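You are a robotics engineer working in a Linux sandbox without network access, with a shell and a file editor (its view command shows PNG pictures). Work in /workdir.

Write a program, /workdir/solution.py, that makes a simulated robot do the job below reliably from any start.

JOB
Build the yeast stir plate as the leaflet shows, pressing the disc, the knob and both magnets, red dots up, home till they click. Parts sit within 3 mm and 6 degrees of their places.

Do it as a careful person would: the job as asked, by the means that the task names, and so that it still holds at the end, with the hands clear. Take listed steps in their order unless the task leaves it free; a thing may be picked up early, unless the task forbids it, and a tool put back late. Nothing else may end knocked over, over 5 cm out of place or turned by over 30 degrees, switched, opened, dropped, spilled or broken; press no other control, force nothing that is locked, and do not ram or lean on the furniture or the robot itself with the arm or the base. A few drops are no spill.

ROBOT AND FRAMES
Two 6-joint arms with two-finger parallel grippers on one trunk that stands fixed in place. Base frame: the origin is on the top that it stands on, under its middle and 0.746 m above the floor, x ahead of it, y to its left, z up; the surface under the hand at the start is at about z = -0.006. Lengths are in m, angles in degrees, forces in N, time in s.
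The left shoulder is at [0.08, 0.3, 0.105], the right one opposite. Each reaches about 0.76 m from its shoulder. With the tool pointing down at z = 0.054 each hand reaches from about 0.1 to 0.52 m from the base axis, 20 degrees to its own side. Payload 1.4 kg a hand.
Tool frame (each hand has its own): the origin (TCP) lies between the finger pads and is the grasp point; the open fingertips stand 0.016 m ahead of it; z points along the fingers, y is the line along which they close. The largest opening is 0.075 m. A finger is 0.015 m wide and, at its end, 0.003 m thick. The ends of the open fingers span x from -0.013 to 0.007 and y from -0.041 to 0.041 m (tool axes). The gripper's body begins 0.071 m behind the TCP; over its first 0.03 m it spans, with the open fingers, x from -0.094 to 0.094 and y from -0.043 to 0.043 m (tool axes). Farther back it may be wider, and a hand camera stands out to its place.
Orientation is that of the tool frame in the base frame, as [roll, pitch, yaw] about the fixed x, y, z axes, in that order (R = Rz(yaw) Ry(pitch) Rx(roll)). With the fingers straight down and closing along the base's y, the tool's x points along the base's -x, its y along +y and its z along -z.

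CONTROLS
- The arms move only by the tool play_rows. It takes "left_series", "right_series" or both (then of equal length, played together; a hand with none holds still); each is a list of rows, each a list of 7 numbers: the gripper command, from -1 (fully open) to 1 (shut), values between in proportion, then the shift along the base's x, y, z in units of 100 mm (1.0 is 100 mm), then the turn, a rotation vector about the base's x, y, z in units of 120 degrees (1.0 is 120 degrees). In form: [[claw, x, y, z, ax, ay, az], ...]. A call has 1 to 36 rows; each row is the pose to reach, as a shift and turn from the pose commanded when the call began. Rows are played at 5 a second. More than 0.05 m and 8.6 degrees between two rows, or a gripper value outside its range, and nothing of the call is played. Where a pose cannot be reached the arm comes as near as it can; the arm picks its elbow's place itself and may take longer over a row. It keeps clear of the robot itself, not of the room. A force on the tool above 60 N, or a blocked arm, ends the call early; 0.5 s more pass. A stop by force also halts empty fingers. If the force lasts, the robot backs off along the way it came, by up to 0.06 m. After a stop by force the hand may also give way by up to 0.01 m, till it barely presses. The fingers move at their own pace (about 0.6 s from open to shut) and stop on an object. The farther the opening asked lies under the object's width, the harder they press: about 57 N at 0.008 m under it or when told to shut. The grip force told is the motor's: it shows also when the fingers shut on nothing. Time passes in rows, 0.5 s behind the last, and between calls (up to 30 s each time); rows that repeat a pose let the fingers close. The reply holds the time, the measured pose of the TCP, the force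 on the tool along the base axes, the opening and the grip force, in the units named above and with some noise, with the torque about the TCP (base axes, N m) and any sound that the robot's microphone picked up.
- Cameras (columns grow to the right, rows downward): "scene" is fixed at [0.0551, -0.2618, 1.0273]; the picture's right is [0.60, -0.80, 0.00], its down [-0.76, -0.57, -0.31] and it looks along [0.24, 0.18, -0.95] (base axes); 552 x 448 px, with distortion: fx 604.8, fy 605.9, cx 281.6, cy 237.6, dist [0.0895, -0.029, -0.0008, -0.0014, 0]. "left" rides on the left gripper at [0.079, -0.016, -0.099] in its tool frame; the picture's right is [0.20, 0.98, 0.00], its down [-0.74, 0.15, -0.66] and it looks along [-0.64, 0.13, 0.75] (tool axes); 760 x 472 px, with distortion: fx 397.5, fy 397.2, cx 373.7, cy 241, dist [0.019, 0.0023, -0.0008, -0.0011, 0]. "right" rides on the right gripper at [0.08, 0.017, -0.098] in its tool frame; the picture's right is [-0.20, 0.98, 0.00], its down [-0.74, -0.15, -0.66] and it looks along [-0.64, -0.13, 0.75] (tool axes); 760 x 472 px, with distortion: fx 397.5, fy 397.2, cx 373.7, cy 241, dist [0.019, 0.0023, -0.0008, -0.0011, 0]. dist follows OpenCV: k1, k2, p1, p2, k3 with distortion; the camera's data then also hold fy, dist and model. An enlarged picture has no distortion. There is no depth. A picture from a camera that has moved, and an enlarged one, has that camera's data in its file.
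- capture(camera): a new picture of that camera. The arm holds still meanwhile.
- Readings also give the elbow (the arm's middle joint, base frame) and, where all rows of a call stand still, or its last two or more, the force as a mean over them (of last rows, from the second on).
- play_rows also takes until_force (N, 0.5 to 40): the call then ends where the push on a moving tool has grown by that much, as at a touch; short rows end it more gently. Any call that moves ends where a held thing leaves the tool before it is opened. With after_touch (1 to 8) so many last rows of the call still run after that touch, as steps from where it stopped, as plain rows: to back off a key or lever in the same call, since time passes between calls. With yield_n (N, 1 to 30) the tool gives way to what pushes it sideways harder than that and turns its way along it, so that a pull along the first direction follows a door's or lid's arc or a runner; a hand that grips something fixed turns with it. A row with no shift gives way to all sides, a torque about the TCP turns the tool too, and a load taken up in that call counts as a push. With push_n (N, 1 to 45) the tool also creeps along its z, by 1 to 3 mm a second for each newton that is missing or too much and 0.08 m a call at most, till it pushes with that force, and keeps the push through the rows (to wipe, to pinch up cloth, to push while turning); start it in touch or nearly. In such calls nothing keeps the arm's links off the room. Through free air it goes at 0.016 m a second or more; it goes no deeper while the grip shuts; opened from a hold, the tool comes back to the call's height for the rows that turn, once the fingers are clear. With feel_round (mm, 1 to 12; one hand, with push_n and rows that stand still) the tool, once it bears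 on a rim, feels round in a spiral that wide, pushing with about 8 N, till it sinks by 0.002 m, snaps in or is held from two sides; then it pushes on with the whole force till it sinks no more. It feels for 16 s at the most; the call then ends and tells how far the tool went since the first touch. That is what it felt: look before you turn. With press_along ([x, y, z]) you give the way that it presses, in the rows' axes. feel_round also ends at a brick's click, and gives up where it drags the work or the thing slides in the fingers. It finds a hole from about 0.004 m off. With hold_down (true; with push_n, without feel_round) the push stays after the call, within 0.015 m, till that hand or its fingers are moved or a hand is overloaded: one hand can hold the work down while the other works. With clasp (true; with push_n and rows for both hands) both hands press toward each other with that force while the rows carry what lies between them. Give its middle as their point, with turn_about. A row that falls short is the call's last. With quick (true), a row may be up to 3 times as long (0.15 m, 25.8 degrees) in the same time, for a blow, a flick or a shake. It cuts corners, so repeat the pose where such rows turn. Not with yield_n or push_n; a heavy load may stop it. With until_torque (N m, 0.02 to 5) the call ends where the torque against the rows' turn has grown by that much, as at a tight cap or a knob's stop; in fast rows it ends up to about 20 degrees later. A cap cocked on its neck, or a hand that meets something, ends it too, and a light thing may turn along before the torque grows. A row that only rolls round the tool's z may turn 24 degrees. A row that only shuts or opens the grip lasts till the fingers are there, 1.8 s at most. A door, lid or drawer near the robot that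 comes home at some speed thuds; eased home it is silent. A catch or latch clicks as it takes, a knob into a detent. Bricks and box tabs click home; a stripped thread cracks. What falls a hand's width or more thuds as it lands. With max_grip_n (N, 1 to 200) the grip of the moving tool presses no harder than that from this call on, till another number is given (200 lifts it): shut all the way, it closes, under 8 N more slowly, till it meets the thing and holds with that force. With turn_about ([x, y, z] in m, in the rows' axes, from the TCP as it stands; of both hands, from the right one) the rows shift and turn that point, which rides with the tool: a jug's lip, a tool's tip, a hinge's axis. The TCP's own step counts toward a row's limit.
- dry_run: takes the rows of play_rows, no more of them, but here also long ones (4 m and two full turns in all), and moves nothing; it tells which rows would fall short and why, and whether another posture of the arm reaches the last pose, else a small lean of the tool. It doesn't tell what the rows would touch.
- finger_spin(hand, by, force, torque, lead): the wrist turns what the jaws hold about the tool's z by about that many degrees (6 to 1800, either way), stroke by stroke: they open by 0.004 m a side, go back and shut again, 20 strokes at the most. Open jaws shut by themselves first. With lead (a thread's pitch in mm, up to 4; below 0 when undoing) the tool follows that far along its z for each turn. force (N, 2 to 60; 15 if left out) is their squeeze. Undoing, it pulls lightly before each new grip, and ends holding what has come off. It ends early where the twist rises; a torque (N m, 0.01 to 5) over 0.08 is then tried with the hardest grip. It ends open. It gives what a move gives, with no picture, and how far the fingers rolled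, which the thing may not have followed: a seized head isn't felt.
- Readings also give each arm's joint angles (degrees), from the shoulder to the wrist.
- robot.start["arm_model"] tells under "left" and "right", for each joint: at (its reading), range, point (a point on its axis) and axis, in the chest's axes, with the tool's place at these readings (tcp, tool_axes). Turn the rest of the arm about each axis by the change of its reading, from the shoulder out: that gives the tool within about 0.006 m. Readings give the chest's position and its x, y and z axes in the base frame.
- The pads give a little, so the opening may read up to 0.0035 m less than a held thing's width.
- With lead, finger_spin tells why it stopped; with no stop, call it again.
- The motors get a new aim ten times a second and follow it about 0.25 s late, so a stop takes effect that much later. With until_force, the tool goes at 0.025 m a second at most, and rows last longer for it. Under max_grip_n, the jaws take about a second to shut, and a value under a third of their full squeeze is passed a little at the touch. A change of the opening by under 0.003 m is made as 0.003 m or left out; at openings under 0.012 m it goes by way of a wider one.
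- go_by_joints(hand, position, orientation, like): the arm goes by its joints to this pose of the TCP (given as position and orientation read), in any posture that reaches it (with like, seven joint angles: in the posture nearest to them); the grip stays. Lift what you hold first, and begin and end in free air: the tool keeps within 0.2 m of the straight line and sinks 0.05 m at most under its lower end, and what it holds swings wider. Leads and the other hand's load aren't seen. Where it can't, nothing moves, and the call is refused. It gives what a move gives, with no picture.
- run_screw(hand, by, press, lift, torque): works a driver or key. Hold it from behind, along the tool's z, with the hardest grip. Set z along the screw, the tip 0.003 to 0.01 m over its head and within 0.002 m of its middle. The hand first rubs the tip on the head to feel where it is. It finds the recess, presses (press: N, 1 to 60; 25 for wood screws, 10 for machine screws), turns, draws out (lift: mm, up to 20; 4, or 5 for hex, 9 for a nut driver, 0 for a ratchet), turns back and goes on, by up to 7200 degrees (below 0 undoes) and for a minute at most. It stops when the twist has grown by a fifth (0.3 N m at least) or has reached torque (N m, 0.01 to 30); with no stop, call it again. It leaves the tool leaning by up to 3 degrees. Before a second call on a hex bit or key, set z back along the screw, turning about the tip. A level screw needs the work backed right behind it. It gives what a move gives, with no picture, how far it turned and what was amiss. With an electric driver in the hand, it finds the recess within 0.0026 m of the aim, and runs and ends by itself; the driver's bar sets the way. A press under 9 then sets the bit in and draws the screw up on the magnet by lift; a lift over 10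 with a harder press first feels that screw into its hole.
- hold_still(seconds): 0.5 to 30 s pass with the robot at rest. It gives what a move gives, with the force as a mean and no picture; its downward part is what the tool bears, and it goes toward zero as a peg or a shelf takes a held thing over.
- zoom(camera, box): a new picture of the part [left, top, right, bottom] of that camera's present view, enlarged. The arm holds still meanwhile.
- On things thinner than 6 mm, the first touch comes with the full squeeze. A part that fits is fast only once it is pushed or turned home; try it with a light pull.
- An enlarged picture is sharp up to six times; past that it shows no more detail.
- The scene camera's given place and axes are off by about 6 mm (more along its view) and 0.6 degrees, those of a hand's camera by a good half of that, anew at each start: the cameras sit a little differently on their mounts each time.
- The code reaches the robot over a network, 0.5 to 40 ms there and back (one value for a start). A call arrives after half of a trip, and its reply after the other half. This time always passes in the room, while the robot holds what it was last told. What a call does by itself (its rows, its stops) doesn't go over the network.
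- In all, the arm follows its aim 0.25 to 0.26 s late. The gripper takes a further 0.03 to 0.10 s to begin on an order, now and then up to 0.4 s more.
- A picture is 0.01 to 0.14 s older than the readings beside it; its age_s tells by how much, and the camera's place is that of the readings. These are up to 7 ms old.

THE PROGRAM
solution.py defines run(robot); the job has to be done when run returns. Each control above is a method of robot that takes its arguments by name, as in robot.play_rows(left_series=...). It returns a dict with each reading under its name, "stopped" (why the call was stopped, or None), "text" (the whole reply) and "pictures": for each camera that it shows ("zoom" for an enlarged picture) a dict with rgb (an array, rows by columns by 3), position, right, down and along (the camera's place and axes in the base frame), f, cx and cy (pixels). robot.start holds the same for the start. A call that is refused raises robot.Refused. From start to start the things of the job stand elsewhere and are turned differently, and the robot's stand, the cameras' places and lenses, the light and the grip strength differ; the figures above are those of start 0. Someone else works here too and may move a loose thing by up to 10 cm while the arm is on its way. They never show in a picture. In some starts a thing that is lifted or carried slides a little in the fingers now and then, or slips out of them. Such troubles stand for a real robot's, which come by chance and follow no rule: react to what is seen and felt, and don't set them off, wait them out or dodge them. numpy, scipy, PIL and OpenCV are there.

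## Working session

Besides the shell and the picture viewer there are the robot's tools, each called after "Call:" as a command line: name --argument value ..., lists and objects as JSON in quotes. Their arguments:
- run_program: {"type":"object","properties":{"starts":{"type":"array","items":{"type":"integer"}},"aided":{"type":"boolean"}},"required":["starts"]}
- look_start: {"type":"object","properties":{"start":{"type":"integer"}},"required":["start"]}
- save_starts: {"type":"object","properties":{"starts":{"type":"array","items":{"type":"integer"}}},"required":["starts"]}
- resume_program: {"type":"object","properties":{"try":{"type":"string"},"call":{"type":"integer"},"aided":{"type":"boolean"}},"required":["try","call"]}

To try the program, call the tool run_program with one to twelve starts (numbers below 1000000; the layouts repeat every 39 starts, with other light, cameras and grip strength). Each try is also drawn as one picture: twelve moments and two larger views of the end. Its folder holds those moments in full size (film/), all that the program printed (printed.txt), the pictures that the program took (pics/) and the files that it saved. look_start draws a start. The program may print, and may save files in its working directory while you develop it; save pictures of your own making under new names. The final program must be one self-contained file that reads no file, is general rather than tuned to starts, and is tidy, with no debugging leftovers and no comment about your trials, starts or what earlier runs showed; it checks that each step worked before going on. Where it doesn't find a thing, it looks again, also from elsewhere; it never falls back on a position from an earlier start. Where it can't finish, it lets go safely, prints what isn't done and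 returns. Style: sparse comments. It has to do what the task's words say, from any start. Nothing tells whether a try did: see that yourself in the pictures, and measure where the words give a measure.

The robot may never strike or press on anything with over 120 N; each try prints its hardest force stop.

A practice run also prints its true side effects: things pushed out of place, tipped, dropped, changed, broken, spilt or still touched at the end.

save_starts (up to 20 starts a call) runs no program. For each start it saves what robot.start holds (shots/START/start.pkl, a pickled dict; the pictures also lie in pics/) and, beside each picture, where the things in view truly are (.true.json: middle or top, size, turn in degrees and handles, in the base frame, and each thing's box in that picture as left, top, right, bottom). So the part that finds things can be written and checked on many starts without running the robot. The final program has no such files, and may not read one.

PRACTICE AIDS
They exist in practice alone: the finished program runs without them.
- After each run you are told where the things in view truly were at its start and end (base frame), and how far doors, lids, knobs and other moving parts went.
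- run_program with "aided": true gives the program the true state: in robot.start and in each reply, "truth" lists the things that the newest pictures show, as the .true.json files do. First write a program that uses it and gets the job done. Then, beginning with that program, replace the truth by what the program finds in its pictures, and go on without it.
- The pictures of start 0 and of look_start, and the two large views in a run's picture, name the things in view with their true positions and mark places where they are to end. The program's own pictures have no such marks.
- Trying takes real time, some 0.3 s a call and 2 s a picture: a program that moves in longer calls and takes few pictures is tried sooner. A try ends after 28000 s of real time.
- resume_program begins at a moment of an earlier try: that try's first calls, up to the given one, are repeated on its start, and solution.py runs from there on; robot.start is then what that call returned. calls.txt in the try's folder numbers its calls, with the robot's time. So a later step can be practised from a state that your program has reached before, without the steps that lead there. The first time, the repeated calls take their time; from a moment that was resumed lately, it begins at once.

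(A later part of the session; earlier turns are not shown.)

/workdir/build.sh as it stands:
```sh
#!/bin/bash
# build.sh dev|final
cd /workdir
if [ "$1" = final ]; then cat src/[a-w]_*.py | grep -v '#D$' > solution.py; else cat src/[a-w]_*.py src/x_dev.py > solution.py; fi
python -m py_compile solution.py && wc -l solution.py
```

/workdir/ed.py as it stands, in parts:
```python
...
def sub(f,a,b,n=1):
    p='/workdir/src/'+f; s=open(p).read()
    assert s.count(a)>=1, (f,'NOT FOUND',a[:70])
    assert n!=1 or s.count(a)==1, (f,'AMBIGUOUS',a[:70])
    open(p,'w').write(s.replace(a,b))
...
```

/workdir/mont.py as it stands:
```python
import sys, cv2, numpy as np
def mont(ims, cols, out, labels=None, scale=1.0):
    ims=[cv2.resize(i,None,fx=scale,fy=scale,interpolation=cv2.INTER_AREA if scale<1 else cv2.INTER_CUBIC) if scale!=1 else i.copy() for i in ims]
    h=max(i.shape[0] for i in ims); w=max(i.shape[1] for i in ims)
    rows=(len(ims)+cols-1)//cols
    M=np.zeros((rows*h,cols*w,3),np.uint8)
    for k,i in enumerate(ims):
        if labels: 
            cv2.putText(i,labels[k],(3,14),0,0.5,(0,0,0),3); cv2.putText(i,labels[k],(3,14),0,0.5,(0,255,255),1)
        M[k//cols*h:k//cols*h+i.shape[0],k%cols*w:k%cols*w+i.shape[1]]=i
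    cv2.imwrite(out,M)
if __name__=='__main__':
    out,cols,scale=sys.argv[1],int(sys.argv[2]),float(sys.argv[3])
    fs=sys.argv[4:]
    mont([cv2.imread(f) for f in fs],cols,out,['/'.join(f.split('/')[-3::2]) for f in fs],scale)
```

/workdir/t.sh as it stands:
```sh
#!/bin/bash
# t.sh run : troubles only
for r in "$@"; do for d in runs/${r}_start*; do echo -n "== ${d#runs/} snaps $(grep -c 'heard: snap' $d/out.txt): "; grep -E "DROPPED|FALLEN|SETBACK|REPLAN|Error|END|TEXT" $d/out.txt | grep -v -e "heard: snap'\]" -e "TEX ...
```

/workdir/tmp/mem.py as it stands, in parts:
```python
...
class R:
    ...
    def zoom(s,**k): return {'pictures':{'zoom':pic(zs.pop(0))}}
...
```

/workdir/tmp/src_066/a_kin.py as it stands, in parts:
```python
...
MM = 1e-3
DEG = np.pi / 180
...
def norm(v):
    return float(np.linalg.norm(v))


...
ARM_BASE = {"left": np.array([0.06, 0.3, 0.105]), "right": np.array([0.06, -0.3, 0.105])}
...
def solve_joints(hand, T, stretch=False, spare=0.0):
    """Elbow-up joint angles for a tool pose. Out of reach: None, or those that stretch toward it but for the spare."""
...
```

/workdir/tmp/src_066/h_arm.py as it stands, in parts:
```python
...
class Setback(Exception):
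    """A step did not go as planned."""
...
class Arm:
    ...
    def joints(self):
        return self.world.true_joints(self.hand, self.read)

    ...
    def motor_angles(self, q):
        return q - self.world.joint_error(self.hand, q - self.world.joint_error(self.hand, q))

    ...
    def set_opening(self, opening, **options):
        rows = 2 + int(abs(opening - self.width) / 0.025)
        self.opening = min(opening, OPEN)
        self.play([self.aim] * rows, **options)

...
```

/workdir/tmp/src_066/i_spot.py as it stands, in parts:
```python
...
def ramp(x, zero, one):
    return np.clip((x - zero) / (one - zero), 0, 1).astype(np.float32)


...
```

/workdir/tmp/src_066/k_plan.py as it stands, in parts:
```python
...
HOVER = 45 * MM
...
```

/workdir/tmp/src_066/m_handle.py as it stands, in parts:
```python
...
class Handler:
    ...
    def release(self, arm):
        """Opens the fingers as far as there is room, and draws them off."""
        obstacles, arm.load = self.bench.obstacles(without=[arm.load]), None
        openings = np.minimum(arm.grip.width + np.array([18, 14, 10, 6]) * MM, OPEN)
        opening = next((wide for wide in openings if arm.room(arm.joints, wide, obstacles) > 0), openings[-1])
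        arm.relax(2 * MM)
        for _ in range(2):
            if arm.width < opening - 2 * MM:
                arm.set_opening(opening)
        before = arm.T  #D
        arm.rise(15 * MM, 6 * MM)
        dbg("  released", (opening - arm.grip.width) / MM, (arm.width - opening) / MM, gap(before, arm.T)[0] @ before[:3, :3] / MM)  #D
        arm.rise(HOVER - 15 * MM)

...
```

View /workdir/tmp/m.jpg

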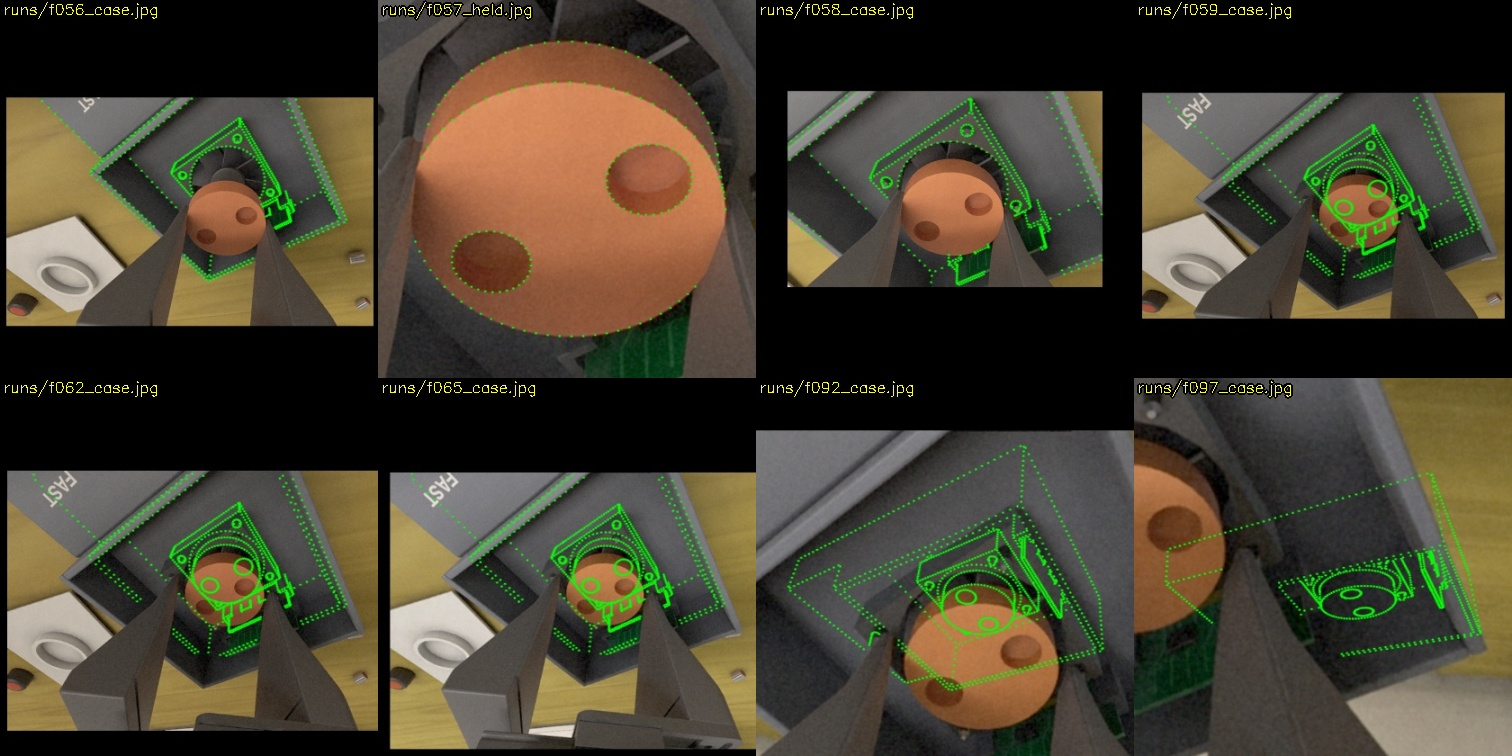

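```bash
cd /workdir && cat src/h_arm.py
```

```text
# -------------------------------------------------------------------- arms

OPEN = 0.075
PAD = np.array([0.5, 0, 11.4]) * MM
TUCKED, DRAWN_IN = np.radians([[0, -9, 21, 78, 0, 0], [0, -30, 20, 80, 0, 0]])
PEEKING, RAISED = np.radians([[0, -30, 20, 62, 0, 0], [0, -25, -25, 75, 0, 0]])


class Setback(Exception):
    """A step did not go as planned."""


class Replan(Setback):
    """Things stand otherwise than the plan took them to."""


class Arm:
    """One arm. Poses are true ones, as the cameras measure them, unless they are called aims."""

    def __init__(self, bench, hand):
        self.bench, self.world, self.hand = bench, bench.world, hand
        self.aim, self.opening = self.read, OPEN
        self.load, self.grip, self.misses = None, None, 0
        self.barred, self.berth = [], ARM_BASE[hand]

    @property
    def other(self):
        return next(arm for arm in self.bench.arms if arm is not self)

    @property
    def read(self):
        return read_pose(self.bench.reply, self.hand)

    @property
    def joints(self):
        return self.world.true_joints(self.hand, self.read)

    @property
    def T(self):
        return chain(self.hand, self.joints)[0]

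    @property
    def force(self):
        return np.array(self.bench.reply[self.hand + "_force"])

    @property
    def width(self):
        return self.bench.reply[self.hand + "_grip_width"]

    @property
    def stretch(self):
        """How far out the hand is, against a middling reach; the arm is the softer for it."""
        return max(norm((self.T[:3, 3] - ARM_BASE[self.hand])[:2]) / 0.34, 1)

    @property
    def strain(self):
        return norm(gap(self.aim, self.read)[0])

    def grips(self, width):
        return max(width - 5 * MM, 0.2 * MM) < self.width < width + 3 * MM

    def check_load(self):
        if not self.grips(self.grip.width):
            raise Setback(f"the {self.load.kind} has slipped")

    def motor_angles(self, q):
        return q - self.world.joint_error(self.hand, q - self.world.joint_error(self.hand, q))

    def limited(self, q):
        motors = self.motor_angles(q)
        return q + np.clip(motors, JOINT_LOW + DEG, JOINT_HIGH - DEG) - motors

    def aim_for(self, T):
        return chain(self.hand, self.motor_angles(solve_joints(self.hand, T, stretch=True)))[0]

    def play(self, aims, **options):
        """Plays a row for each aim, and more where they lie far apart; returns why it stopped early, if it did."""
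        claw = float(np.clip(1 - 2 * self.opening / OPEN, -1, 1))
        aims = [T for a, b in zip([self.aim] + aims, aims) for T in stepped(a, b, 47 * MM, 8.2 * DEG)]
        for first in range(0, len(aims), 36):
            batch, strain = aims[first:first + 36], self.strain
            rows = [[claw, *(shift * 10).tolist(), *(turn / (120 * DEG)).tolist()]
                    for shift, turn in (gap(self.aim, aim) for aim in batch)]
            try:
                reply = self.bench.take(self.bench.robot.play_rows(**{self.hand + "_series": rows}, **options))
            except self.bench.robot.Refused as refusal:
                raise Setback(f"a move was refused: {refusal}") from None
            self.aim, bearable = batch[-1], 12 * MM if "would meet" in reply["text"] else strain + 30 * MM
            if "out of reach" in reply["text"]:
                nearest = solve_joints(self.hand, self.aim, stretch=True)
                self.aim = chain(self.hand, nearest)[0]
                if self.strain > bearable:
                    self.barred.append(nearest)
                    self.aim = self.read
                    raise Setback("the arm cannot go that way")
            if reply["stopped"] or "commanded pose is now" in reply["text"]:
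                self.aim = self.read
                return reply["stopped"]
        return None

    def slide(self, aim, step=15 * MM, rest=1, **options):
        return self.play(stepped(self.aim, aim, step, 6 * DEG) + [aim] * rest, **options)

    def rise(self, height, step=15 * MM):
        q = self.limited(solve_joints(self.hand, shifted(self.T, height * EZ), stretch=True))
        self.slide(chain(self.hand, self.motor_angles(q))[0], step)

    def nudge(self, shift, turn=np.zeros(3)):
        if self.slide(pose(self.aim[:3, 3] + shift, rot(turn) @ self.aim[:3, :3]), 2 * MM, rest=0):
            raise Setback("the arm was stopped")

    def settle(self, T, within=0.5 * MM):
        """Goes to a pose close by and nudges the aim till the tool rests there in spite of friction."""
        shift, turn = gap(self.T, T)
        if norm(shift) > 5 * MM or norm(turn) > 2 * DEG:
            self.slide(self.aim_for(shifted(T, MM * EZ)), 8 * MM)
        bearable = self.strain + 10 * MM
        for _ in range(14):
            shift, turn = gap(self.T, T)
            if norm(shift * [1, 1, 0.5]) < within and norm(turn) < 0.7 * DEG or self.strain > bearable:
                break
            self.nudge(0.5 * shift, 0.5 * turn)
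        if norm(shift) > 3 * MM + 2 * within:
            dbg("  unsettled", shift / MM, turn / DEG, gap(self.aim, self.read)[0] / MM, self.force)  #D
            raise Setback("the hand does not get to its place")

    def bear_on(self, force):
        """Winds the soft joints up so that the pads push with that much more force, and in no other direction."""
        T, points, axes = chain(self.hand, self.joints)
        torques = np.cross(axes, apply(T, PAD) - points) @ force
        q = solve_joints(self.hand, self.aim, stretch=True) + torques / JOINT_SPRINGS
        return self.slide(chain(self.hand, np.clip(q, JOINT_LOW + DEG, JOINT_HIGH - DEG))[0], 3 * MM, rest=2)

    def relax(self, sunk=0.0):
        self.slide(shifted(self.read, -sunk * EZ), 8 * MM)

    def set_opening(self, opening, **options):
        rows = 2 + int(abs(opening - self.width) / 0.025)
        self.opening = min(opening, OPEN)
        self.play([self.aim] * rows, **options)

    def balls(self, q, opening, load):
        T = chain(self.hand, q)[0]
        carried = [] if load is None else [moved_balls(T, load)]
        return np.vstack([link_balls(self.hand, q), *carried, moved_balls(T, hand_balls(self.hand, opening))])

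    def room(self, q, opening, obstacles, load=None):
        """Least clearance of the arm, and of the balls of its load, from the obstacles and from itself."""
        balls = self.balls(q, opening, load)
        links, outer = balls[:10], np.vstack([balls[-16:], balls[14:14 + (0 if load is None else len(load))]])
        apart = cdist(outer[:, :3], links[:, :3]) - outer[:, 3:] - links[:, 3]
        return clearance(obstacles, balls[3:], min(float(apart.min()) - 5 * MM, ROOMY))

    def sweep(self, a, b, step=16 * MM, angle=3.8 * DEG):
        """Joint angles at short, even steps from a to b."""
        poses = [chain(self.hand, a + t * (b - a))[0] for t in np.linspace(0, 1, 5)]
        longest = max(max(norm(shift) / step, norm(turn) / angle) for shift, turn in map(gap, poses, poses[1:]))
        return list(np.linspace(a, b, int(4 * longest) + 2)[1:])

    def route(self, T, opening, care=1.0):
        """Waypoints of the lowest way to a pose that clears everything: up, across (folded if need be) and down."""
        obstacles, load = self.bench.obstacles(self), self.load.balls() if self.load else None
        columns = [[self.limited(solve_joints(self.hand, shifted(end, 0.02 * k * EZ), True, min(k, 3) * 2.5 * MM))
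                    for k in range(9)] for end in (self.T, T)]
        bodies = [[self.balls(q, opening, load) for q in column] for column in columns]
        for obstacle in obstacles:  # no more margin than both ends leave
            obstacle.margin *= care
            obstacle.margin += min(0, *(max(map(obstacle.clearance, body)) - 12 * MM for body in bodies))
        rooms = [np.array([self.room(q, opening, obstacles, load) for q in column]) for column in columns]
        wanted = min(8 * MM, *(room.max() - MM for room in rooms))
        levels = sorted(itertools.product(*(np.flatnonzero(room > wanted) for room in rooms)),
                        key=lambda p: sum(p) + 0.1 * max(p))
        ways = [(pair, 0, TUCKED) for pair in levels[:40]]
        ways += [(pair, share, fold) for share, fold in ((0.35, TUCKED), (0.8, TUCKED), (1, DRAWN_IN))
                 for pair in levels[:40:5]]
        ways += [(pair, 1, np.radians([0, *angles, 0, 0]))
                 for angles in itertools.product((-10, -35, 10), (10, -10, -30), (80, 55))
                 for pair in levels[::len(levels) // 3 + 1] + levels[-1:]]
        best = (min(wanted, 0), None)
        for (i, j), share, fold in ways:
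            a, b = columns[0][i], columns[1][j]
            across = [a, *(q + share * (fold - q) * [0, 1, 1, 1, 1, 0] for q in (a, b) if share), b]
            steps, least = [q for leg in zip(across, across[1:]) for q in self.sweep(*leg)], ROOMY
            for q in steps[2::4] + steps[::4] + steps[1::2]:
                least = min(least, self.room(q, opening, obstacles, load))
                if least <= best[0]:
                    break
            else:
                best = least, columns[0][:i:3] + across + columns[1][:j:3][::-1]
                if least > wanted:
                    break
        if best[1] is None and care < 0.5:
            raise Setback("no free way for the arm")
        return best[1] or self.route(T, opening, care - 0.35)

    def follow(self, T, opening):
        waypoints = self.route(T, max(opening, self.width))
        steps = [q for a, b in zip(waypoints, waypoints[1:]) for q in self.sweep(a, b, 32 * MM, 7.5 * DEG) + [b]]
        aims = [chain(self.hand, self.motor_angles(q))[0] for q in steps]
        self.opening = opening
        try:
            stopped = self.play([blend(self.aim, aims[0], 0.5)] + aims)
        except Setback:
            reached = np.linalg.norm(np.array(steps) - self.joints, axis=1).argmin()
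            self.play(aims[:reached][::-1])
            raise
        if stopped:
            raise Setback("the arm was stopped on its way")
        dbg("  arrived", self.hand, gap(self.aim, self.read)[0] / MM, gap(self.aim, self.read)[1] / DEG)  #D
        if self.strain > 25 * MM:
            self.aim = self.read

    def travel(self, T, opening=None):
        """Goes to a pose, once the other arm has made way."""
        q, other = solve_joints(self.hand, T, stretch=True), self.other
        needed = [Obstacle(np.vstack([hull, hull - 0.06 * EZ]), 40 * MM) for hull in arm_hulls(self.hand, q, OPEN)]
        other.park(needed)
        dbg("  between", other.room(other.joints, other.width, needed) / MM + 40, other.joints / DEG)  #D
        if other.room(other.joints, other.width, needed) < -40 * MM:
            self.barred.append(self.motor_angles(q))
            raise Replan("the other arm cannot make way")
        self.follow(T, self.opening if opening is None else min(opening, OPEN))

    def park(self, avoiding=()):
        """Folds the arm over its foot, turned as far aside as there is room."""
        obstacles, outward = self.bench.obstacles(self) + list(avoiding), 1 if self.hand == "left" else -1
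        load, now = self.load.balls() if self.load else None, self.joints
        folds = (TUCKED, (40, 30, 20)), (DRAWN_IN, (*range(40, -71, -10), 60, 80)), (RAISED, range(40, -81, -20))
        folded = [fold + [outward * bearing * DEG, 0, 0, 0, 0, 0] for fold, bearings in folds for bearing in bearings]

        def there(q):
            return np.abs(q - now).max() < 5 * DEG

        def merit(q):
            behind_leaflet = (inv(self.bench.leaflet.T) @ chain(self.hand, q)[0])[1, 3] > 0
            liking = 4 * there(q) - 10 * behind_leaflet - 5 * (q[2] == RAISED[2])
            return min(self.room(q, OPEN, obstacles, load), 15 * MM) + liking * MM

        q = max(folded, key=merit)
        self.berth = chain(self.hand, q)[0][:3, 3]
        if not there(q):
            self.follow(chain(self.hand, q)[0], self.opening)
```

```bash
cd /workdir && cat > solution.py <<'EOF'
def run(robot):
    print(robot.start["text"][:1500])
EOF
grep -h "released" runs/0[5-7]*/out.txt | awk '{print $4}' | sort -n | head -12 | tr '\n' ' '; grep -n "barred" src/*.py; grep -n "^def effort" -B2 -A32 src/k_plan.py; grep -n "^def grips" -A45 src/k_plan.py
```

```text
-8.741 -0.651 -0.64 -0.631 -0.62 -0.591 -0.587 -0.584 -0.58 -0.564 -0.563 -0.557 src/h_arm.py:26:        self.barred, self.berth = [], ARM_BASE[hand]
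src/h_arm.py:95:                    self.barred.append(nearest)
src/h_arm.py:222:            self.barred.append(self.motor_angles(q))
src/k_plan.py:108:        if from_pole < 0.11 or any(norm((motors - q) * [2, 1, 1, 1, 1, 0.5]) < 20 * DEG for q in arm.barred):
95-
96-
97:def effort(arm, T, opening, obstacles, hover=HOVER):
98-    """How awkward it is to come straight down to this tool pose; infinite where it can't be done."""
99-    joints, margin = [], 1.0
100-    for height in (0, hover):
101-        q = solve_joints(arm.hand, shifted(T, height * EZ))
102-        if joint_margin(q) < -5 * DEG:
103-            return np.inf
104-        joints.append(q)
105-        motors = arm.motor_angles(q)
106-        margin = min(margin, joint_margin(motors))
107-        from_pole = np.linalg.norm(link_balls(arm.hand, motors)[:, :2], axis=1).min()
108-        if from_pole < 0.11 or any(norm((motors - q) * [2, 1, 1, 1, 1, 0.5]) < 20 * DEG for q in arm.barred):
109-            return np.inf
110-    gripper = moved_balls(T, hand_balls(arm.hand, opening))
111-    from_foot, from_berth = cdist([ARM_BASE[arm.other.hand][:2], arm.other.berth[:2]], gripper[:, :2]).min(1)
112-    apart = min(from_foot, from_berth + 0.04)
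113-    if margin < 2 * DEG or from_foot < 0.12 or (gripper[:, 2] - gripper[:, 3]).min() < arm.world.table:
114-        return np.inf
115-    room = ROOMY
116-    for t in (0, 0.25, 1):
117-        room = min(room, arm.room(joints[0] + t * (joints[1] - joints[0]), opening, obstacles))
118-        if room < 0:
119-            return np.inf
120-    cramped = ramp(room, 8 * MM, 0) + ramp(apart, 0.25, 0.12) + ramp(apply(T, -WRIST_TO_TCP)[0], 0.17, 0.12)
121-    return float(ramp(margin, 14 * DEG, 0) + 1.5 * cramped)
122-
123-
124-def stroke_effort(stroke, obstacles, at_full_stretch):
125-    arm, grip, start, shift = stroke
126-    opening = grip.width if grip else 0
127-    cost = effort(arm, start, opening, obstacles, 25 * MM) / 4
128-    if solve_joints(arm.hand, shifted(start, 14 * MM * unit(start[:3, 3] - ARM_BASE[arm.hand]))) is None:
129-        cost += at_full_stretch
31:def grips(thing, rest):
32-    s = thing.world.scale * MM
33-    tilts = [(tilt, abs(tilt) / 25) for tilt in (0, 12, -12, 24, -24, 35, 44)]
34-    if rest is LYING:
35-        back = inv(resized(LYING, thing.world.scale))
36-        flat = [grip_at((0, 0, 1.5 * MM), yaw, tilt, (12 if yaw % 180 else 15) * s, slack, cost)
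37-                for yaw in range(0, 360, 90) for tilt, cost in tilts for slack in (9, 4)]
38-        return [grip._replace(G=back @ grip.G) for grip in flat]
39-    if thing.kind == "case":
40-        walls = [((-62.2, -15), 90), ((62.2, -15), 90), ((0, -62.2), 0), ((0, 62.2), 0)]
41-        return [grip_at(np.array([*place, 34]) * s, yaw + flip, tilt, 3.7 * s, 9, cost + (place[1] > 0))
42-                for place, yaw in walls for flip in (0, 180) for tilt, cost in tilts]
43-    tip, width, step = {"board": (27, 1.6, 180), "fan": (5, 60, 90), "disc": (3, 48, 15), "magnet": (8.5, 12, 15),
44-                        "top": (11.5, 57.8, 15), "knob": (5, 27.4, 15)}[thing.kind]
45-    return [grip_at((0, 0, tip * s), yaw, tilt, width * s, 9, cost)
46-            for yaw in range(0, 360, step) for tilt, cost in tilts]
47-
48-
49-def raising_grips(magnet):
50-    """Slanted grips on a lying magnet, from the side of its dot."""
51-    s, back = magnet.world.scale * MM, inv(resized(LYING, magnet.world.scale))
52-    flat = [grip_at((0, -along * s, 1.5 * MM), yaw, tilt, 12 * s, slack, cost) for slack in (9, 4)
53-            for yaw, tilt, along, cost in ((90, 44, 3, 0), (-90, -29, 1.5, 0.5))]
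54-    return [grip._replace(G=back @ grip.G) for grip in flat]
55-
56-
57-def salvaging_grips(thing):
58-    """Grips from all sides, for a thing that lies anyhow."""
59-    usual, s = grips(thing, UPRIGHT), thing.world.scale * MM
60-    if thing.kind in ("case", "top", "board"):
61-        return usual
62-    width = usual[0].width
63-    height, offsets, step = {"fan": (10, (0, -12, 12, -22, 22), 90), "disc": (7, (0,), 15),
64-                             "knob": (10, (0,), 15), "magnet": (5, (0,), 30)}[thing.kind]
65-    return [Grip(spin(yaw * DEG) @ pose(np.array([offset, 0, height]) * s, pointing_down(0, tilt * DEG)) @ pose(-PAD),
66-                 width, min(width + 2 * slack * MM, OPEN), abs(offset) / 40 + (9 - slack) / 5)
67-            for yaw in range(0, 360, step) for tilt in range(-180, 180, 10) for offset in offsets for slack in (9, 3)]
68-
69-
70-def presses(part):
71-    """Shut fingers set on top of a part."""
72-    top = part.shape.corners[:, 2].max() * part.world.scale
73-    return [grip_at((0, 0, top), yaw, tilt, 0, 0, abs(tilt) / 10)
74-            for yaw in range(0, 360, 15) for tilt in (0, 10, -10, 20)]
75-
76-
```

Call:
resume_program --try "072_start3029" --call 130 --aided true

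```text
start 3029: the program ran to its end; ended at 160 s after 0 calls; force stops 0; side effects: none; picture: runs/074_start3029/film.png
truly, at the start (base frame, m): stir plate case middle [0.199, -0.053, 0.014], turned -74.0 degrees; speed board middle [0.287, 0.134, 0.013], turned -101.0 degrees; fan middle [0.084, 0.144, 0.001], turned -144.0 degrees; stir plate top middle [0.283, -0.249, 0.0], turned -179.0 degrees; magnet disc middle [0.28, 0.283, -0.004], turned -24.0 degrees; magnet middle [0.436, 0.06, -0.004], turned -139.0 degrees; magnet middle [0.35, 0.05, -0.004], turned 178.0 degrees; speed knob middle [0.314, -0.35, -0.001], turned -107.0 degrees; slotted block middle [0.287, 0.134, -0.002], turned -101.0 degrees; leaflet middle [0.609, -0.187, 0.124], turned -95.0 degrees; dried wort tub middle [0.759, 0.546, 0.064], turned -99.0 degrees
truly, at the end (base frame, m): stir plate case middle [0.199, -0.053, 0.014], turned -74.0 degrees; speed board middle [0.264, -0.034, 0.013], turned 105.0 degrees; fan middle [0.032, 0.123, 0.001], turned -137.0 degrees; stir plate top middle [0.283, -0.249, 0.0], turned -179.0 degrees; magnet disc middle [0.28, 0.283, -0.004], turned -24.0 degrees; magnet middle [0.436, 0.06, -0.004], turned -139.0 degrees; magnet middle [0.35, 0.05, -0.004], turned 178.0 degrees; speed knob middle [0.314, -0.35, -0.001], turned -107.0 degrees; slotted block middle [0.286, 0.135, -0.002], turned -101.0 degrees
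clock: 160.3
left_position: [-0.0001, 0.1129, 0.0181]
left_orientation: [174.3, 2.0, -49.2]
left_force: [0.0, -1.7, 1.0]
left_torque: [-0.02, 0.0, -0.05]
left_grip_width: 0.075
left_grip_force: 0.0
left_joint angles: [116.2, -21.4, 0.0, 146.6, 50.3, 85.9, -112.7]
left_elbow: [0.0941, 0.3689, 0.3511]
right_position: [0.1973, -0.4227, 0.1324]
right_orientation: [-178.8, -0.5, 138.9]
right_force: [-0.3, 0.2, -0.2]
right_torque: [-0.02, -0.02, 0.04]
right_grip_width: 0.0254
right_grip_force: 0.0
right_joint angles: [-40.8, -9.1, 0.0, 111.4, 78.3, 91.2, 0.3]
right_elbow: [0.043, -0.2859, 0.366]
left joints allow a turn about the tool's z of: [0.0, -50.0]
chest position: [0.0, 0.0001, 0.105]
chest axes: [[1.0, 0.0, 0.0], [0.0, 1.0, 0.0], [0.0, 0.0, 1.0]]
```

```bash
cd /workdir && cp tmp/final_067.py solution.py
```

```text
(no output)
```

```bash
cd /workdir && cat > solution.py <<'EOF'
def run(robot):
    print("\n".join(l for l in robot.start["text"].split("\n") if not l.startswith(("right", "chest"))), robot.start["stopped"])
    robot.capture(camera="left")
    robot.zoom(camera="scene", box=[130, 180, 370, 375])
EOF
```

```text
(no output)
```

Call:
resume_program --try "072_start3029" --call 129 --aided true

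```text
start 3029: the program ran to its end; ended at 159 s after 2 calls; force stops 0; side effects: none; picture: runs/075_start3029/film.png
truly, at the start (base frame, m): stir plate case middle [0.199, -0.053, 0.014], turned -74.0 degrees; speed board middle [0.287, 0.134, 0.013], turned -101.0 degrees; fan middle [0.084, 0.144, 0.001], turned -144.0 degrees; stir plate top middle [0.283, -0.249, 0.0], turned -179.0 degrees; magnet disc middle [0.28, 0.283, -0.004], turned -24.0 degrees; magnet middle [0.436, 0.06, -0.004], turned -139.0 degrees; magnet middle [0.35, 0.05, -0.004], turned 178.0 degrees; speed knob middle [0.314, -0.35, -0.001], turned -107.0 degrees; slotted block middle [0.287, 0.134, -0.002], turned -101.0 degrees; leaflet middle [0.609, -0.187, 0.124], turned -95.0 degrees; dried wort tub middle [0.759, 0.546, 0.064], turned -99.0 degrees
truly, at the end (base frame, m): stir plate case middle [0.199, -0.053, 0.014], turned -74.0 degrees; speed board middle [0.264, -0.034, 0.013], turned 105.0 degrees; fan middle [0.032, 0.123, 0.001], turned -137.0 degrees; stir plate top middle [0.283, -0.249, 0.0], turned -179.0 degrees; magnet disc middle [0.28, 0.283, -0.004], turned -24.0 degrees; magnet middle [0.436, 0.06, -0.004], turned -139.0 degrees; magnet middle [0.35, 0.05, -0.004], turned 178.0 degrees; speed knob middle [0.314, -0.35, -0.001], turned -107.0 degrees; slotted block middle [0.286, 0.135, -0.002], turned -101.0 degrees
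clock: 158.9
left_position: [0.0008, 0.1142, 0.0168]
left_orientation: [174.5, 2.4, -49.2]
left_force: [-3.3, -2.9, 8.0]
left_torque: [0.82, -0.21, 0.16]
left_grip_width: 0.0747
left_grip_force: 0.0
left_joint angles: [115.8, -21.3, 0.0, 146.7, 50.4, 85.6, -113.2]
left_elbow: [0.0931, 0.3679, 0.3511]
left joints allow a turn about the tool's z of: [0.0, -60.0] None
```

```bash
cd /workdir && cp tmp/final_067.py solution.py; ls runs/075_start3029/pics; python mont.py tmp/m.jpg 2 1 $(ls runs/075_start3029/pics/*left.png | tail -1) $(ls runs/075_start3029/pics/*zoom.png | tail -1) runs/072_start3029/pics/145_zoom.png runs/072_start3029/pics/329_zoom.png
```

```text
153_left.json
153_left.png
154_zoom.json
154_zoom.png
```

View /workdir/tmp/m.jpg

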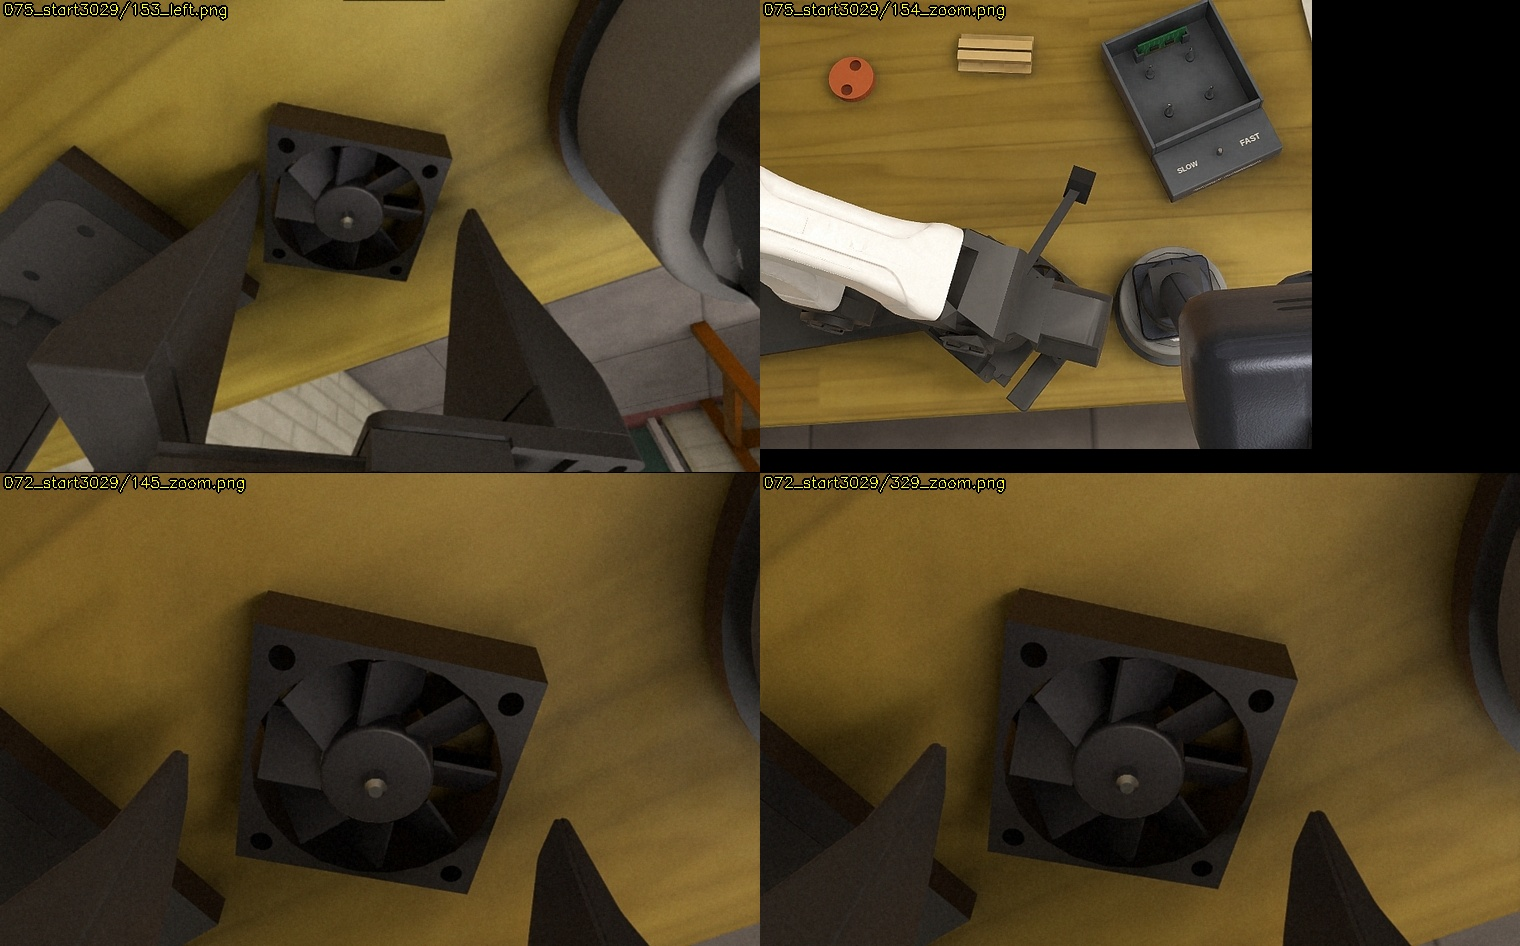

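```bash
cd /workdir && cat > tmp/e1.py <<'EOF'
from ed import *
sub('h_arm.py', "        self.barred, self.berth = [], ARM_BASE[hand]\n", "        self.barred, self.hindered, self.berth = [], [], ARM_BASE[hand]\n")
sub('h_arm.py', """            raise Setback("the hand does not get to its place")
""", """            self.hindered.append(self.motor_angles(solve_joints(self.hand, T, stretch=True)))
            raise Setback("the hand does not get to its place")
""")
sub('k_plan.py', '''def effort(arm, T, opening, obstacles, hover=HOVER):
''', '''def count_alike(motors, postures):
    return sum(norm((motors - q) * [2, 1, 1, 1, 1, 0.5]) < 20 * DEG for q in postures)


def effort(arm, T, opening, obstacles, hover=HOVER):
''')
sub('k_plan.py', "any(norm((motors - q) * [2, 1, 1, 1, 1, 0.5]) < 20 * DEG for q in arm.barred):", "count_alike(motors, arm.barred):")
sub('k_plan.py', "    return float(ramp(margin, 14 * DEG, 0) + 1.5 * cramped)\n", "    return float(ramp(margin, 14 * DEG, 0) + 1.5 * cramped + count_alike(arm.motor_angles(joints[0]), arm.hindered))\n")
sub('m_handle.py', """        before = arm.T  #D
""", """        if arm.width < opening - MM:  # spread against something, the fingers would lift it
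            arm.set_opening(max(arm.width - 5 * MM, (arm.width + arm.grip.width) / 2))
        before = arm.T  #D
""")
EOF
./py.sh tmp/e1.py; diff -r src tmp/src_066; cat > solution.py <<'EOF'
def run(robot):
    w = robot.start["left_grip_width"]
    o = max(w - 0.005, (w + 0.04534) / 2)
    c = 1 - 2 * o / 0.075
    r = robot.play_rows(left_series=[[c, 0, 0, 0, 0, 0, 0]] * 2)
    print("width", w, "asked", o, "now", r["left_grip_width"], r["left_grip_force"])
    r = robot.play_rows(left_series=[[c, 0, 0, z, 0, 0, 0] for z in (0.05, 0.1, 0.15, 0.15)])
    r = robot.play_rows(left_series=[[c, 0, 0, z, 0, 0, 0] for z in (0.15, 0.3, 0.45, 0.45)])
    print(r["left_position"], r["left_grip_width"], r["left_grip_force"])
EOF
```

```text
diff -r src/h_arm.py tmp/src_066/h_arm.py
26c26
<         self.barred, self.hindered, self.berth = [], [], ARM_BASE[hand]
---
>         self.barred, self.berth = [], ARM_BASE[hand]
127d126
<             self.hindered.append(self.motor_angles(solve_joints(self.hand, T, stretch=True)))
diff -r src/k_plan.py tmp/src_066/k_plan.py
97,100d96
< def count_alike(motors, postures):
<     return sum(norm((motors - q) * [2, 1, 1, 1, 1, 0.5]) < 20 * DEG for q in postures)
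< 
< 
112c108
<         if from_pole < 0.11 or count_alike(motors, arm.barred):
---
>         if from_pole < 0.11 or any(norm((motors - q) * [2, 1, 1, 1, 1, 0.5]) < 20 * DEG for q in arm.barred):
125c121
<     return float(ramp(margin, 14 * DEG, 0) + 1.5 * cramped + count_alike(arm.motor_angles(joints[0]), arm.hindered))
---
>     return float(ramp(margin, 14 * DEG, 0) + 1.5 * cramped)
diff -r src/m_handle.py tmp/src_066/m_handle.py
86,87d85
<         if arm.width < opening - MM:  # spread against something, the fingers would lift it
<             arm.set_opening(max(arm.width - 5 * MM, (arm.width + arm.grip.width) / 2))
```

Call:
resume_program --try "073_start3029" --call 172 --aided true

```text
start 3029: the program ran to its end; ended at 213 s after 3 calls; force stops 0; side effects: none; picture: runs/076_start3029/film.png
truly, at the start (base frame, m): stir plate case middle [0.199, -0.053, 0.014], turned -74.0 degrees; speed board middle [0.287, 0.134, 0.013], turned -101.0 degrees; fan middle [0.084, 0.144, 0.001], turned -144.0 degrees; stir plate top middle [0.283, -0.249, 0.0], turned -179.0 degrees; magnet disc middle [0.28, 0.283, -0.004], turned -24.0 degrees; magnet middle [0.436, 0.06, -0.004], turned -139.0 degrees; magnet middle [0.35, 0.05, -0.004], turned 178.0 degrees; speed knob middle [0.314, -0.35, -0.001], turned -107.0 degrees; slotted block middle [0.287, 0.134, -0.002], turned -101.0 degrees; leaflet middle [0.609, -0.187, 0.124], turned -95.0 degrees; dried wort tub middle [0.759, 0.546, 0.064], turned -99.0 degrees
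truly, at the end (base frame, m): stir plate case middle [0.199, -0.053, 0.014], turned -74.0 degrees; speed board middle [0.264, -0.034, 0.013], turned 106.0 degrees; fan middle [0.222, -0.046, 0.011], turned -74.0 degrees; stir plate top middle [0.283, -0.249, 0.0], turned -179.0 degrees; magnet disc middle [0.222, -0.046, 0.022], turned -74.0 degrees; magnet middle [0.436, 0.06, -0.004], turned -139.0 degrees; speed knob middle [0.314, -0.35, -0.001], turned -107.0 degrees; slotted block middle [0.286, 0.135, -0.002], turned -101.0 degrees; leaflet middle [0.609, -0.187, 0.124], turned -95.0 degrees
width 0.0546 asked 0.04997 now 0.0496 0.1
[0.213, -0.0556, 0.0943] 0.0496 0.1
```

```bash
cd /workdir && ./build.sh dev
```

```text
2990 solution.py
```

Call:
run_program --starts '[3029,3068,3005,3013,2011,2005,2029,3025]' --aided true

```text
start 3029: the program ran to its end; ended at 543 s after 511 calls; force stops 0; side effects: none; picture: runs/077_start3029/film.png
truly, at the start (base frame, m): stir plate case middle [0.199, -0.053, 0.014], turned -74.0 degrees; speed board middle [0.287, 0.134, 0.013], turned -101.0 degrees; fan middle [0.084, 0.144, 0.001], turned -144.0 degrees; stir plate top middle [0.283, -0.249, 0.0], turned -179.0 degrees; magnet disc middle [0.28, 0.283, -0.004], turned -24.0 degrees; magnet middle [0.436, 0.06, -0.004], turned -139.0 degrees; magnet middle [0.35, 0.05, -0.004], turned 178.0 degrees; speed knob middle [0.314, -0.35, -0.001], turned -107.0 degrees; slotted block middle [0.287, 0.134, -0.002], turned -101.0 degrees; leaflet middle [0.609, -0.187, 0.124], turned -95.0 degrees; dried wort tub middle [0.759, 0.546, 0.064], turned -99.0 degrees
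truly, at the end (base frame, m): stir plate case middle [0.199, -0.053, 0.014], turned -74.0 degrees; speed board middle [0.264, -0.036, 0.013], turned 105.0 degrees; stir plate top middle [0.222, -0.047, 0.041], turned -164.0 degrees; magnet disc middle [0.222, -0.046, 0.022], turned -74.0 degrees; magnet middle [0.219, -0.033, 0.03], turned 76.0 degrees; magnet middle [0.226, -0.059, 0.03], turned 105.0 degrees; speed knob middle [0.138, -0.07, 0.028], turned -179.0 degrees; slotted block middle [0.287, 0.135, -0.002], turned -101.0 degrees
The stir plate is built.

start 3068: the program ran to its end; ended at 566 s after 538 calls; force stops 0; side effects: none; picture: runs/077_start3068/film.png
truly, at the start (base frame, m): stir plate case middle [0.199, -0.053, 0.014], turned -74.0 degrees; speed board middle [0.287, 0.134, 0.013], turned -101.0 degrees; fan middle [0.084, 0.144, 0.001], turned -144.0 degrees; stir plate top middle [0.283, -0.249, 0.0], turned -179.0 degrees; magnet disc middle [0.28, 0.283, -0.004], turned -24.0 degrees; magnet middle [0.436, 0.06, -0.004], turned -139.0 degrees; magnet middle [0.35, 0.05, -0.004], turned 178.0 degrees; speed knob middle [0.314, -0.35, -0.001], turned -107.0 degrees; slotted block middle [0.287, 0.134, -0.002], turned -101.0 degrees; leaflet middle [0.609, -0.187, 0.124], turned -95.0 degrees; dried wort tub middle [0.759, 0.546, 0.064], turned -99.0 degrees
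truly, at the end (base frame, m): stir plate case middle [0.199, -0.053, 0.014], turned -74.0 degrees; speed board middle [0.264, -0.034, 0.013], turned 105.0 degrees; stir plate top middle [0.222, -0.047, 0.041], turned -164.0 degrees; magnet disc middle [0.221, -0.047, 0.022], turned -75.0 degrees; magnet middle [0.225, -0.06, 0.03], turned 77.0 degrees; magnet middle [0.218, -0.034, 0.03], turned 106.0 degrees; speed knob middle [0.138, -0.07, 0.028], turned -180.0 degrees; slotted block middle [0.285, 0.135, -0.002], turned -101.0 degrees
The stir plate is built.

start 3005: the program ran to its end; ended at 673 s after 598 calls; force stops 0; side effects: none; picture: runs/077_start3005/film.png
truly, at the start (base frame, m): stir plate case middle [0.228, -0.035, 0.018], turned 138.0 degrees; speed board middle [0.409, 0.071, 0.017], turned -87.0 degrees; fan middle [0.427, -0.13, 0.005], turned 1.0 degrees; stir plate top middle [0.197, -0.263, 0.004], turned -174.0 degrees; magnet disc middle [0.183, 0.168, 0.0], turned 77.0 degrees; magnet middle [0.115, 0.2, 0.0], turned -170.0 degrees; magnet middle [0.312, 0.22, 0.0], turned -87.0 degrees; speed knob middle [0.399, -0.285, 0.003], turned 144.0 degrees; slotted block middle [0.409, 0.071, 0.002], turned -87.0 degrees; leaflet middle [0.64, 0.009, 0.122], turned -90.0 degrees
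truly, at the end (base frame, m): stir plate case middle [0.228, -0.036, 0.018], turned 138.0 degrees; stir plate top middle [0.212, -0.053, 0.045], turned 48.0 degrees; speed knob middle [0.271, 0.011, 0.032], turned -103.0 degrees; slotted block middle [0.41, 0.071, 0.002], turned -87.0 degrees
The stir plate is built.

start 3013: the program ran to its end; ended at 746 s after 654 calls; force stops 0; side effects: none; picture: runs/077_start3013/film.png
truly, at the start (base frame, m): stir plate case middle [0.266, -0.135, 0.024], turned -99.0 degrees; speed board middle [0.222, 0.004, 0.023], turned -81.0 degrees; fan middle [0.166, 0.237, 0.01], turned 76.0 degrees; stir plate top middle [0.27, -0.362, 0.009], turned 105.0 degrees; magnet disc middle [0.194, 0.133, 0.005], turned 163.0 degrees; magnet middle [0.397, 0.008, 0.005], turned -14.0 degrees; magnet middle [0.291, 0.045, 0.005], turned 53.0 degrees; speed knob middle [0.337, -0.518, 0.008], turned -118.0 degrees; leaflet middle [0.593, -0.16, 0.134], turned -77.0 degrees; slotted block middle [0.222, 0.004, 0.007], turned -81.0 degrees; dried wort tub middle [0.597, 0.592, 0.071], turned -87.0 degrees
truly, at the end (base frame, m): stir plate case middle [0.266, -0.135, 0.024], turned -99.0 degrees; speed board middle [0.338, -0.147, 0.023], turned -99.0 degrees; stir plate top middle [0.291, -0.139, 0.053], turned 171.0 degrees; magnet middle [0.294, -0.125, 0.041], turned -129.0 degrees; speed knob middle [0.2, -0.124, 0.039], turned 125.0 degrees; slotted block middle [0.222, 0.004, 0.007], turned -82.0 degrees
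The stir plate is built.

start 2011: the program ran to its end; ended at 634 s after 585 calls; force stops 0; side effects: none; picture: runs/077_start2011/film.png
truly, at the start (base frame, m): stir plate case middle [0.321, -0.171, 0.021], turned -52.0 degrees; speed board middle [0.194, -0.013, 0.02], turned -52.0 degrees; fan middle [0.29, 0.176, 0.006], turned -154.0 degrees; stir plate top middle [0.425, -0.405, 0.005], turned -178.0 degrees; magnet disc middle [0.298, 0.024, 0.0], turned 106.0 degrees; magnet middle [0.16, -0.183, 0.0], turned -85.0 degrees; magnet middle [0.191, -0.098, 0.0], turned 15.0 degrees; leaflet middle [0.567, -0.008, 0.122], turned -37.0 degrees; slotted block middle [0.194, -0.013, 0.002], turned -52.0 degrees
truly, at the end (base frame, m): stir plate case middle [0.321, -0.171, 0.021], turned -52.0 degrees; speed board middle [0.381, -0.123, 0.02], turned -52.0 degrees; fan middle [0.342, -0.156, 0.017], turned -142.0 degrees; stir plate top middle [0.342, -0.155, 0.052], turned -141.0 degrees; magnet disc middle [0.342, -0.156, 0.03], turned 128.0 degrees; speed knob middle [0.265, -0.216, 0.037], turned 127.0 degrees; slotted block middle [0.195, -0.013, 0.002], turned -52.0 degrees
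The stir plate is built.

start 2005: the program ran to its end; ended at 646 s after 626 calls; force stops 0; side effects: none; picture: runs/077_start2005/film.png
truly, at the start (base frame, m): stir plate case middle [0.255, -0.137, 0.017], turned -57.0 degrees; speed board middle [0.465, -0.059, 0.016], turned -81.0 degrees; fan middle [0.389, 0.1, 0.004], turned 172.0 degrees; stir plate top middle [0.262, -0.349, 0.002], turned 42.0 degrees; magnet disc middle [0.261, 0.096, -0.002], turned 138.0 degrees; magnet middle [0.418, -0.074, -0.002], turned -8.0 degrees; magnet middle [0.372, 0.017, -0.002], turned 3.0 degrees; speed knob middle [0.514, -0.401, 0.001], turned 111.0 degrees; slotted block middle [0.465, -0.059, 0.0], turned -81.0 degrees; leaflet middle [0.64, -0.047, 0.116], turned -83.0 degrees; dried wort tub middle [0.687, 0.532, 0.068], turned -88.0 degrees
truly, at the end (base frame, m): stir plate case middle [0.254, -0.137, 0.017], turned -57.0 degrees; speed board middle [0.318, -0.098, 0.016], turned 123.0 degrees; stir plate top middle [0.277, -0.124, 0.047], turned -57.0 degrees; magnet middle [0.268, -0.109, 0.035], turned -148.0 degrees; magnet middle [0.284, -0.135, 0.035], turned -161.0 degrees; speed knob middle [0.196, -0.175, 0.033], turned -83.0 degrees
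The stir plate is built.

start 2029: the program ran to its end; ended at 584 s after 521 calls; force stops 0; side effects: none; picture: runs/077_start2029/film.png
truly, at the start (base frame, m): stir plate case middle [0.284, -0.153, 0.017], turned -71.0 degrees; speed board middle [0.296, 0.041, 0.016], turned -96.0 degrees; fan middle [0.184, 0.002, 0.004], turned -22.0 degrees; stir plate top middle [0.434, -0.43, 0.002], turned 99.0 degrees; magnet disc middle [0.408, 0.11, -0.002], turned 103.0 degrees; magnet middle [0.429, -0.246, -0.002], turned 72.0 degrees; magnet middle [0.316, 0.168, -0.002], turned -145.0 degrees; speed knob middle [0.32, -0.362, 0.002], turned 84.0 degrees; slotted block middle [0.296, 0.041, 0.0], turned -96.0 degrees; leaflet middle [0.633, -0.005, 0.128], turned -82.0 degrees; dried wort tub middle [0.605, 0.632, 0.072], turned -84.0 degrees
truly, at the end (base frame, m): stir plate case middle [0.284, -0.153, 0.017], turned -71.0 degrees; speed board middle [0.353, -0.13, 0.016], turned -71.0 degrees; fan middle [0.308, -0.144, 0.014], turned 19.0 degrees; stir plate top middle [0.308, -0.145, 0.046], turned 109.0 degrees; magnet disc middle [0.308, -0.144, 0.026], turned 109.0 degrees; magnet middle [0.313, -0.158, 0.034], turned 113.0 degrees; speed knob middle [0.221, -0.174, 0.032], turned 0.0 degrees; slotted block middle [0.296, 0.041, 0.0], turned -96.0 degrees
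The stir plate is built.

start 3025: the program ran to its end; ended at 678 s after 640 calls; force stops 0; side effects: none; picture: runs/077_start3025/film.png
truly, at the start (base frame, m): stir plate case middle [0.321, -0.171, 0.021], turned -52.0 degrees; speed board middle [0.194, -0.013, 0.02], turned -52.0 degrees; fan middle [0.29, 0.176, 0.006], turned -154.0 degrees; stir plate top middle [0.425, -0.405, 0.005], turned -178.0 degrees; magnet disc middle [0.298, 0.024, 0.0], turned 106.0 degrees; magnet middle [0.16, -0.183, 0.0], turned -85.0 degrees; magnet middle [0.191, -0.098, 0.0], turned 15.0 degrees; leaflet middle [0.567, -0.008, 0.122], turned -37.0 degrees; slotted block middle [0.194, -0.013, 0.002], turned -52.0 degrees
truly, at the end (base frame, m): stir plate case middle [0.321, -0.171, 0.021], turned -52.0 degrees; stir plate top middle [0.342, -0.155, 0.052], turned -142.0 degrees; speed knob middle [0.265, -0.216, 0.037], turned 125.0 degrees; slotted block middle [0.195, -0.013, 0.002], turned -52.0 degrees
The stir plate is built.
```

```bash
cd /workdir && C=100 ./t.sh 077; grep -h "unsettled" runs/077*/out.txt
```

```text
== 077_start2005 snaps 4: 566 TEXT ["right OOR: row 2 (row 2: arm would meet robot's body; short by 0.005 m and 1.0 degrees)"];566 SB arm cannot go that way;626 END cpu 53.6;
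== 077_start2011 snaps 4: 326 TEXT ["right OOR: row 2 (row 2: arm would meet robot's body; short by 0.008 m and 0.0 degrees)"];326 SB arm cannot go that way;585 END cpu 59.9;
== 077_start2029 snaps 4: 306 RP magnet ?;521 END cpu 52.413;
== 077_start3005 snaps 4: 291 RP magnet ?;308 TEXT ["left OOR: row 13 (row 13: arm would meet robot's body; short by 0.018 m and 0.0 degrees)";309 SB arm cannot go that way;598 END cpu 57.381;
== 077_start3013 snaps 4: 117 TEXT ["stopped in row 22 (left hand): arm was blocked (arm near robot's body); commanded pose is;117 SB arm was stopped on its way;130 TEXT ["left OOR: row 21 (row 21: arm would meet robot's body; short by 0.008 m and 7.0 degrees)";133 TEXT ["left OOR: row 1 (row 1: arm would meet robot's body; short by 0.007 m and 0.0 degrees)"];133 SB arm cannot go that way;508 RP top ?;654 END cpu 64.954;
== 077_start3025 snaps 4: 265 RP magnet ?;271 RP no red dot is to be seen;640 END cpu 67.481;
== 077_start3029 snaps 4: 511 END cpu 48.521;
== 077_start3068 snaps 4: 396 RP top ?;538 END cpu 53.47;
```

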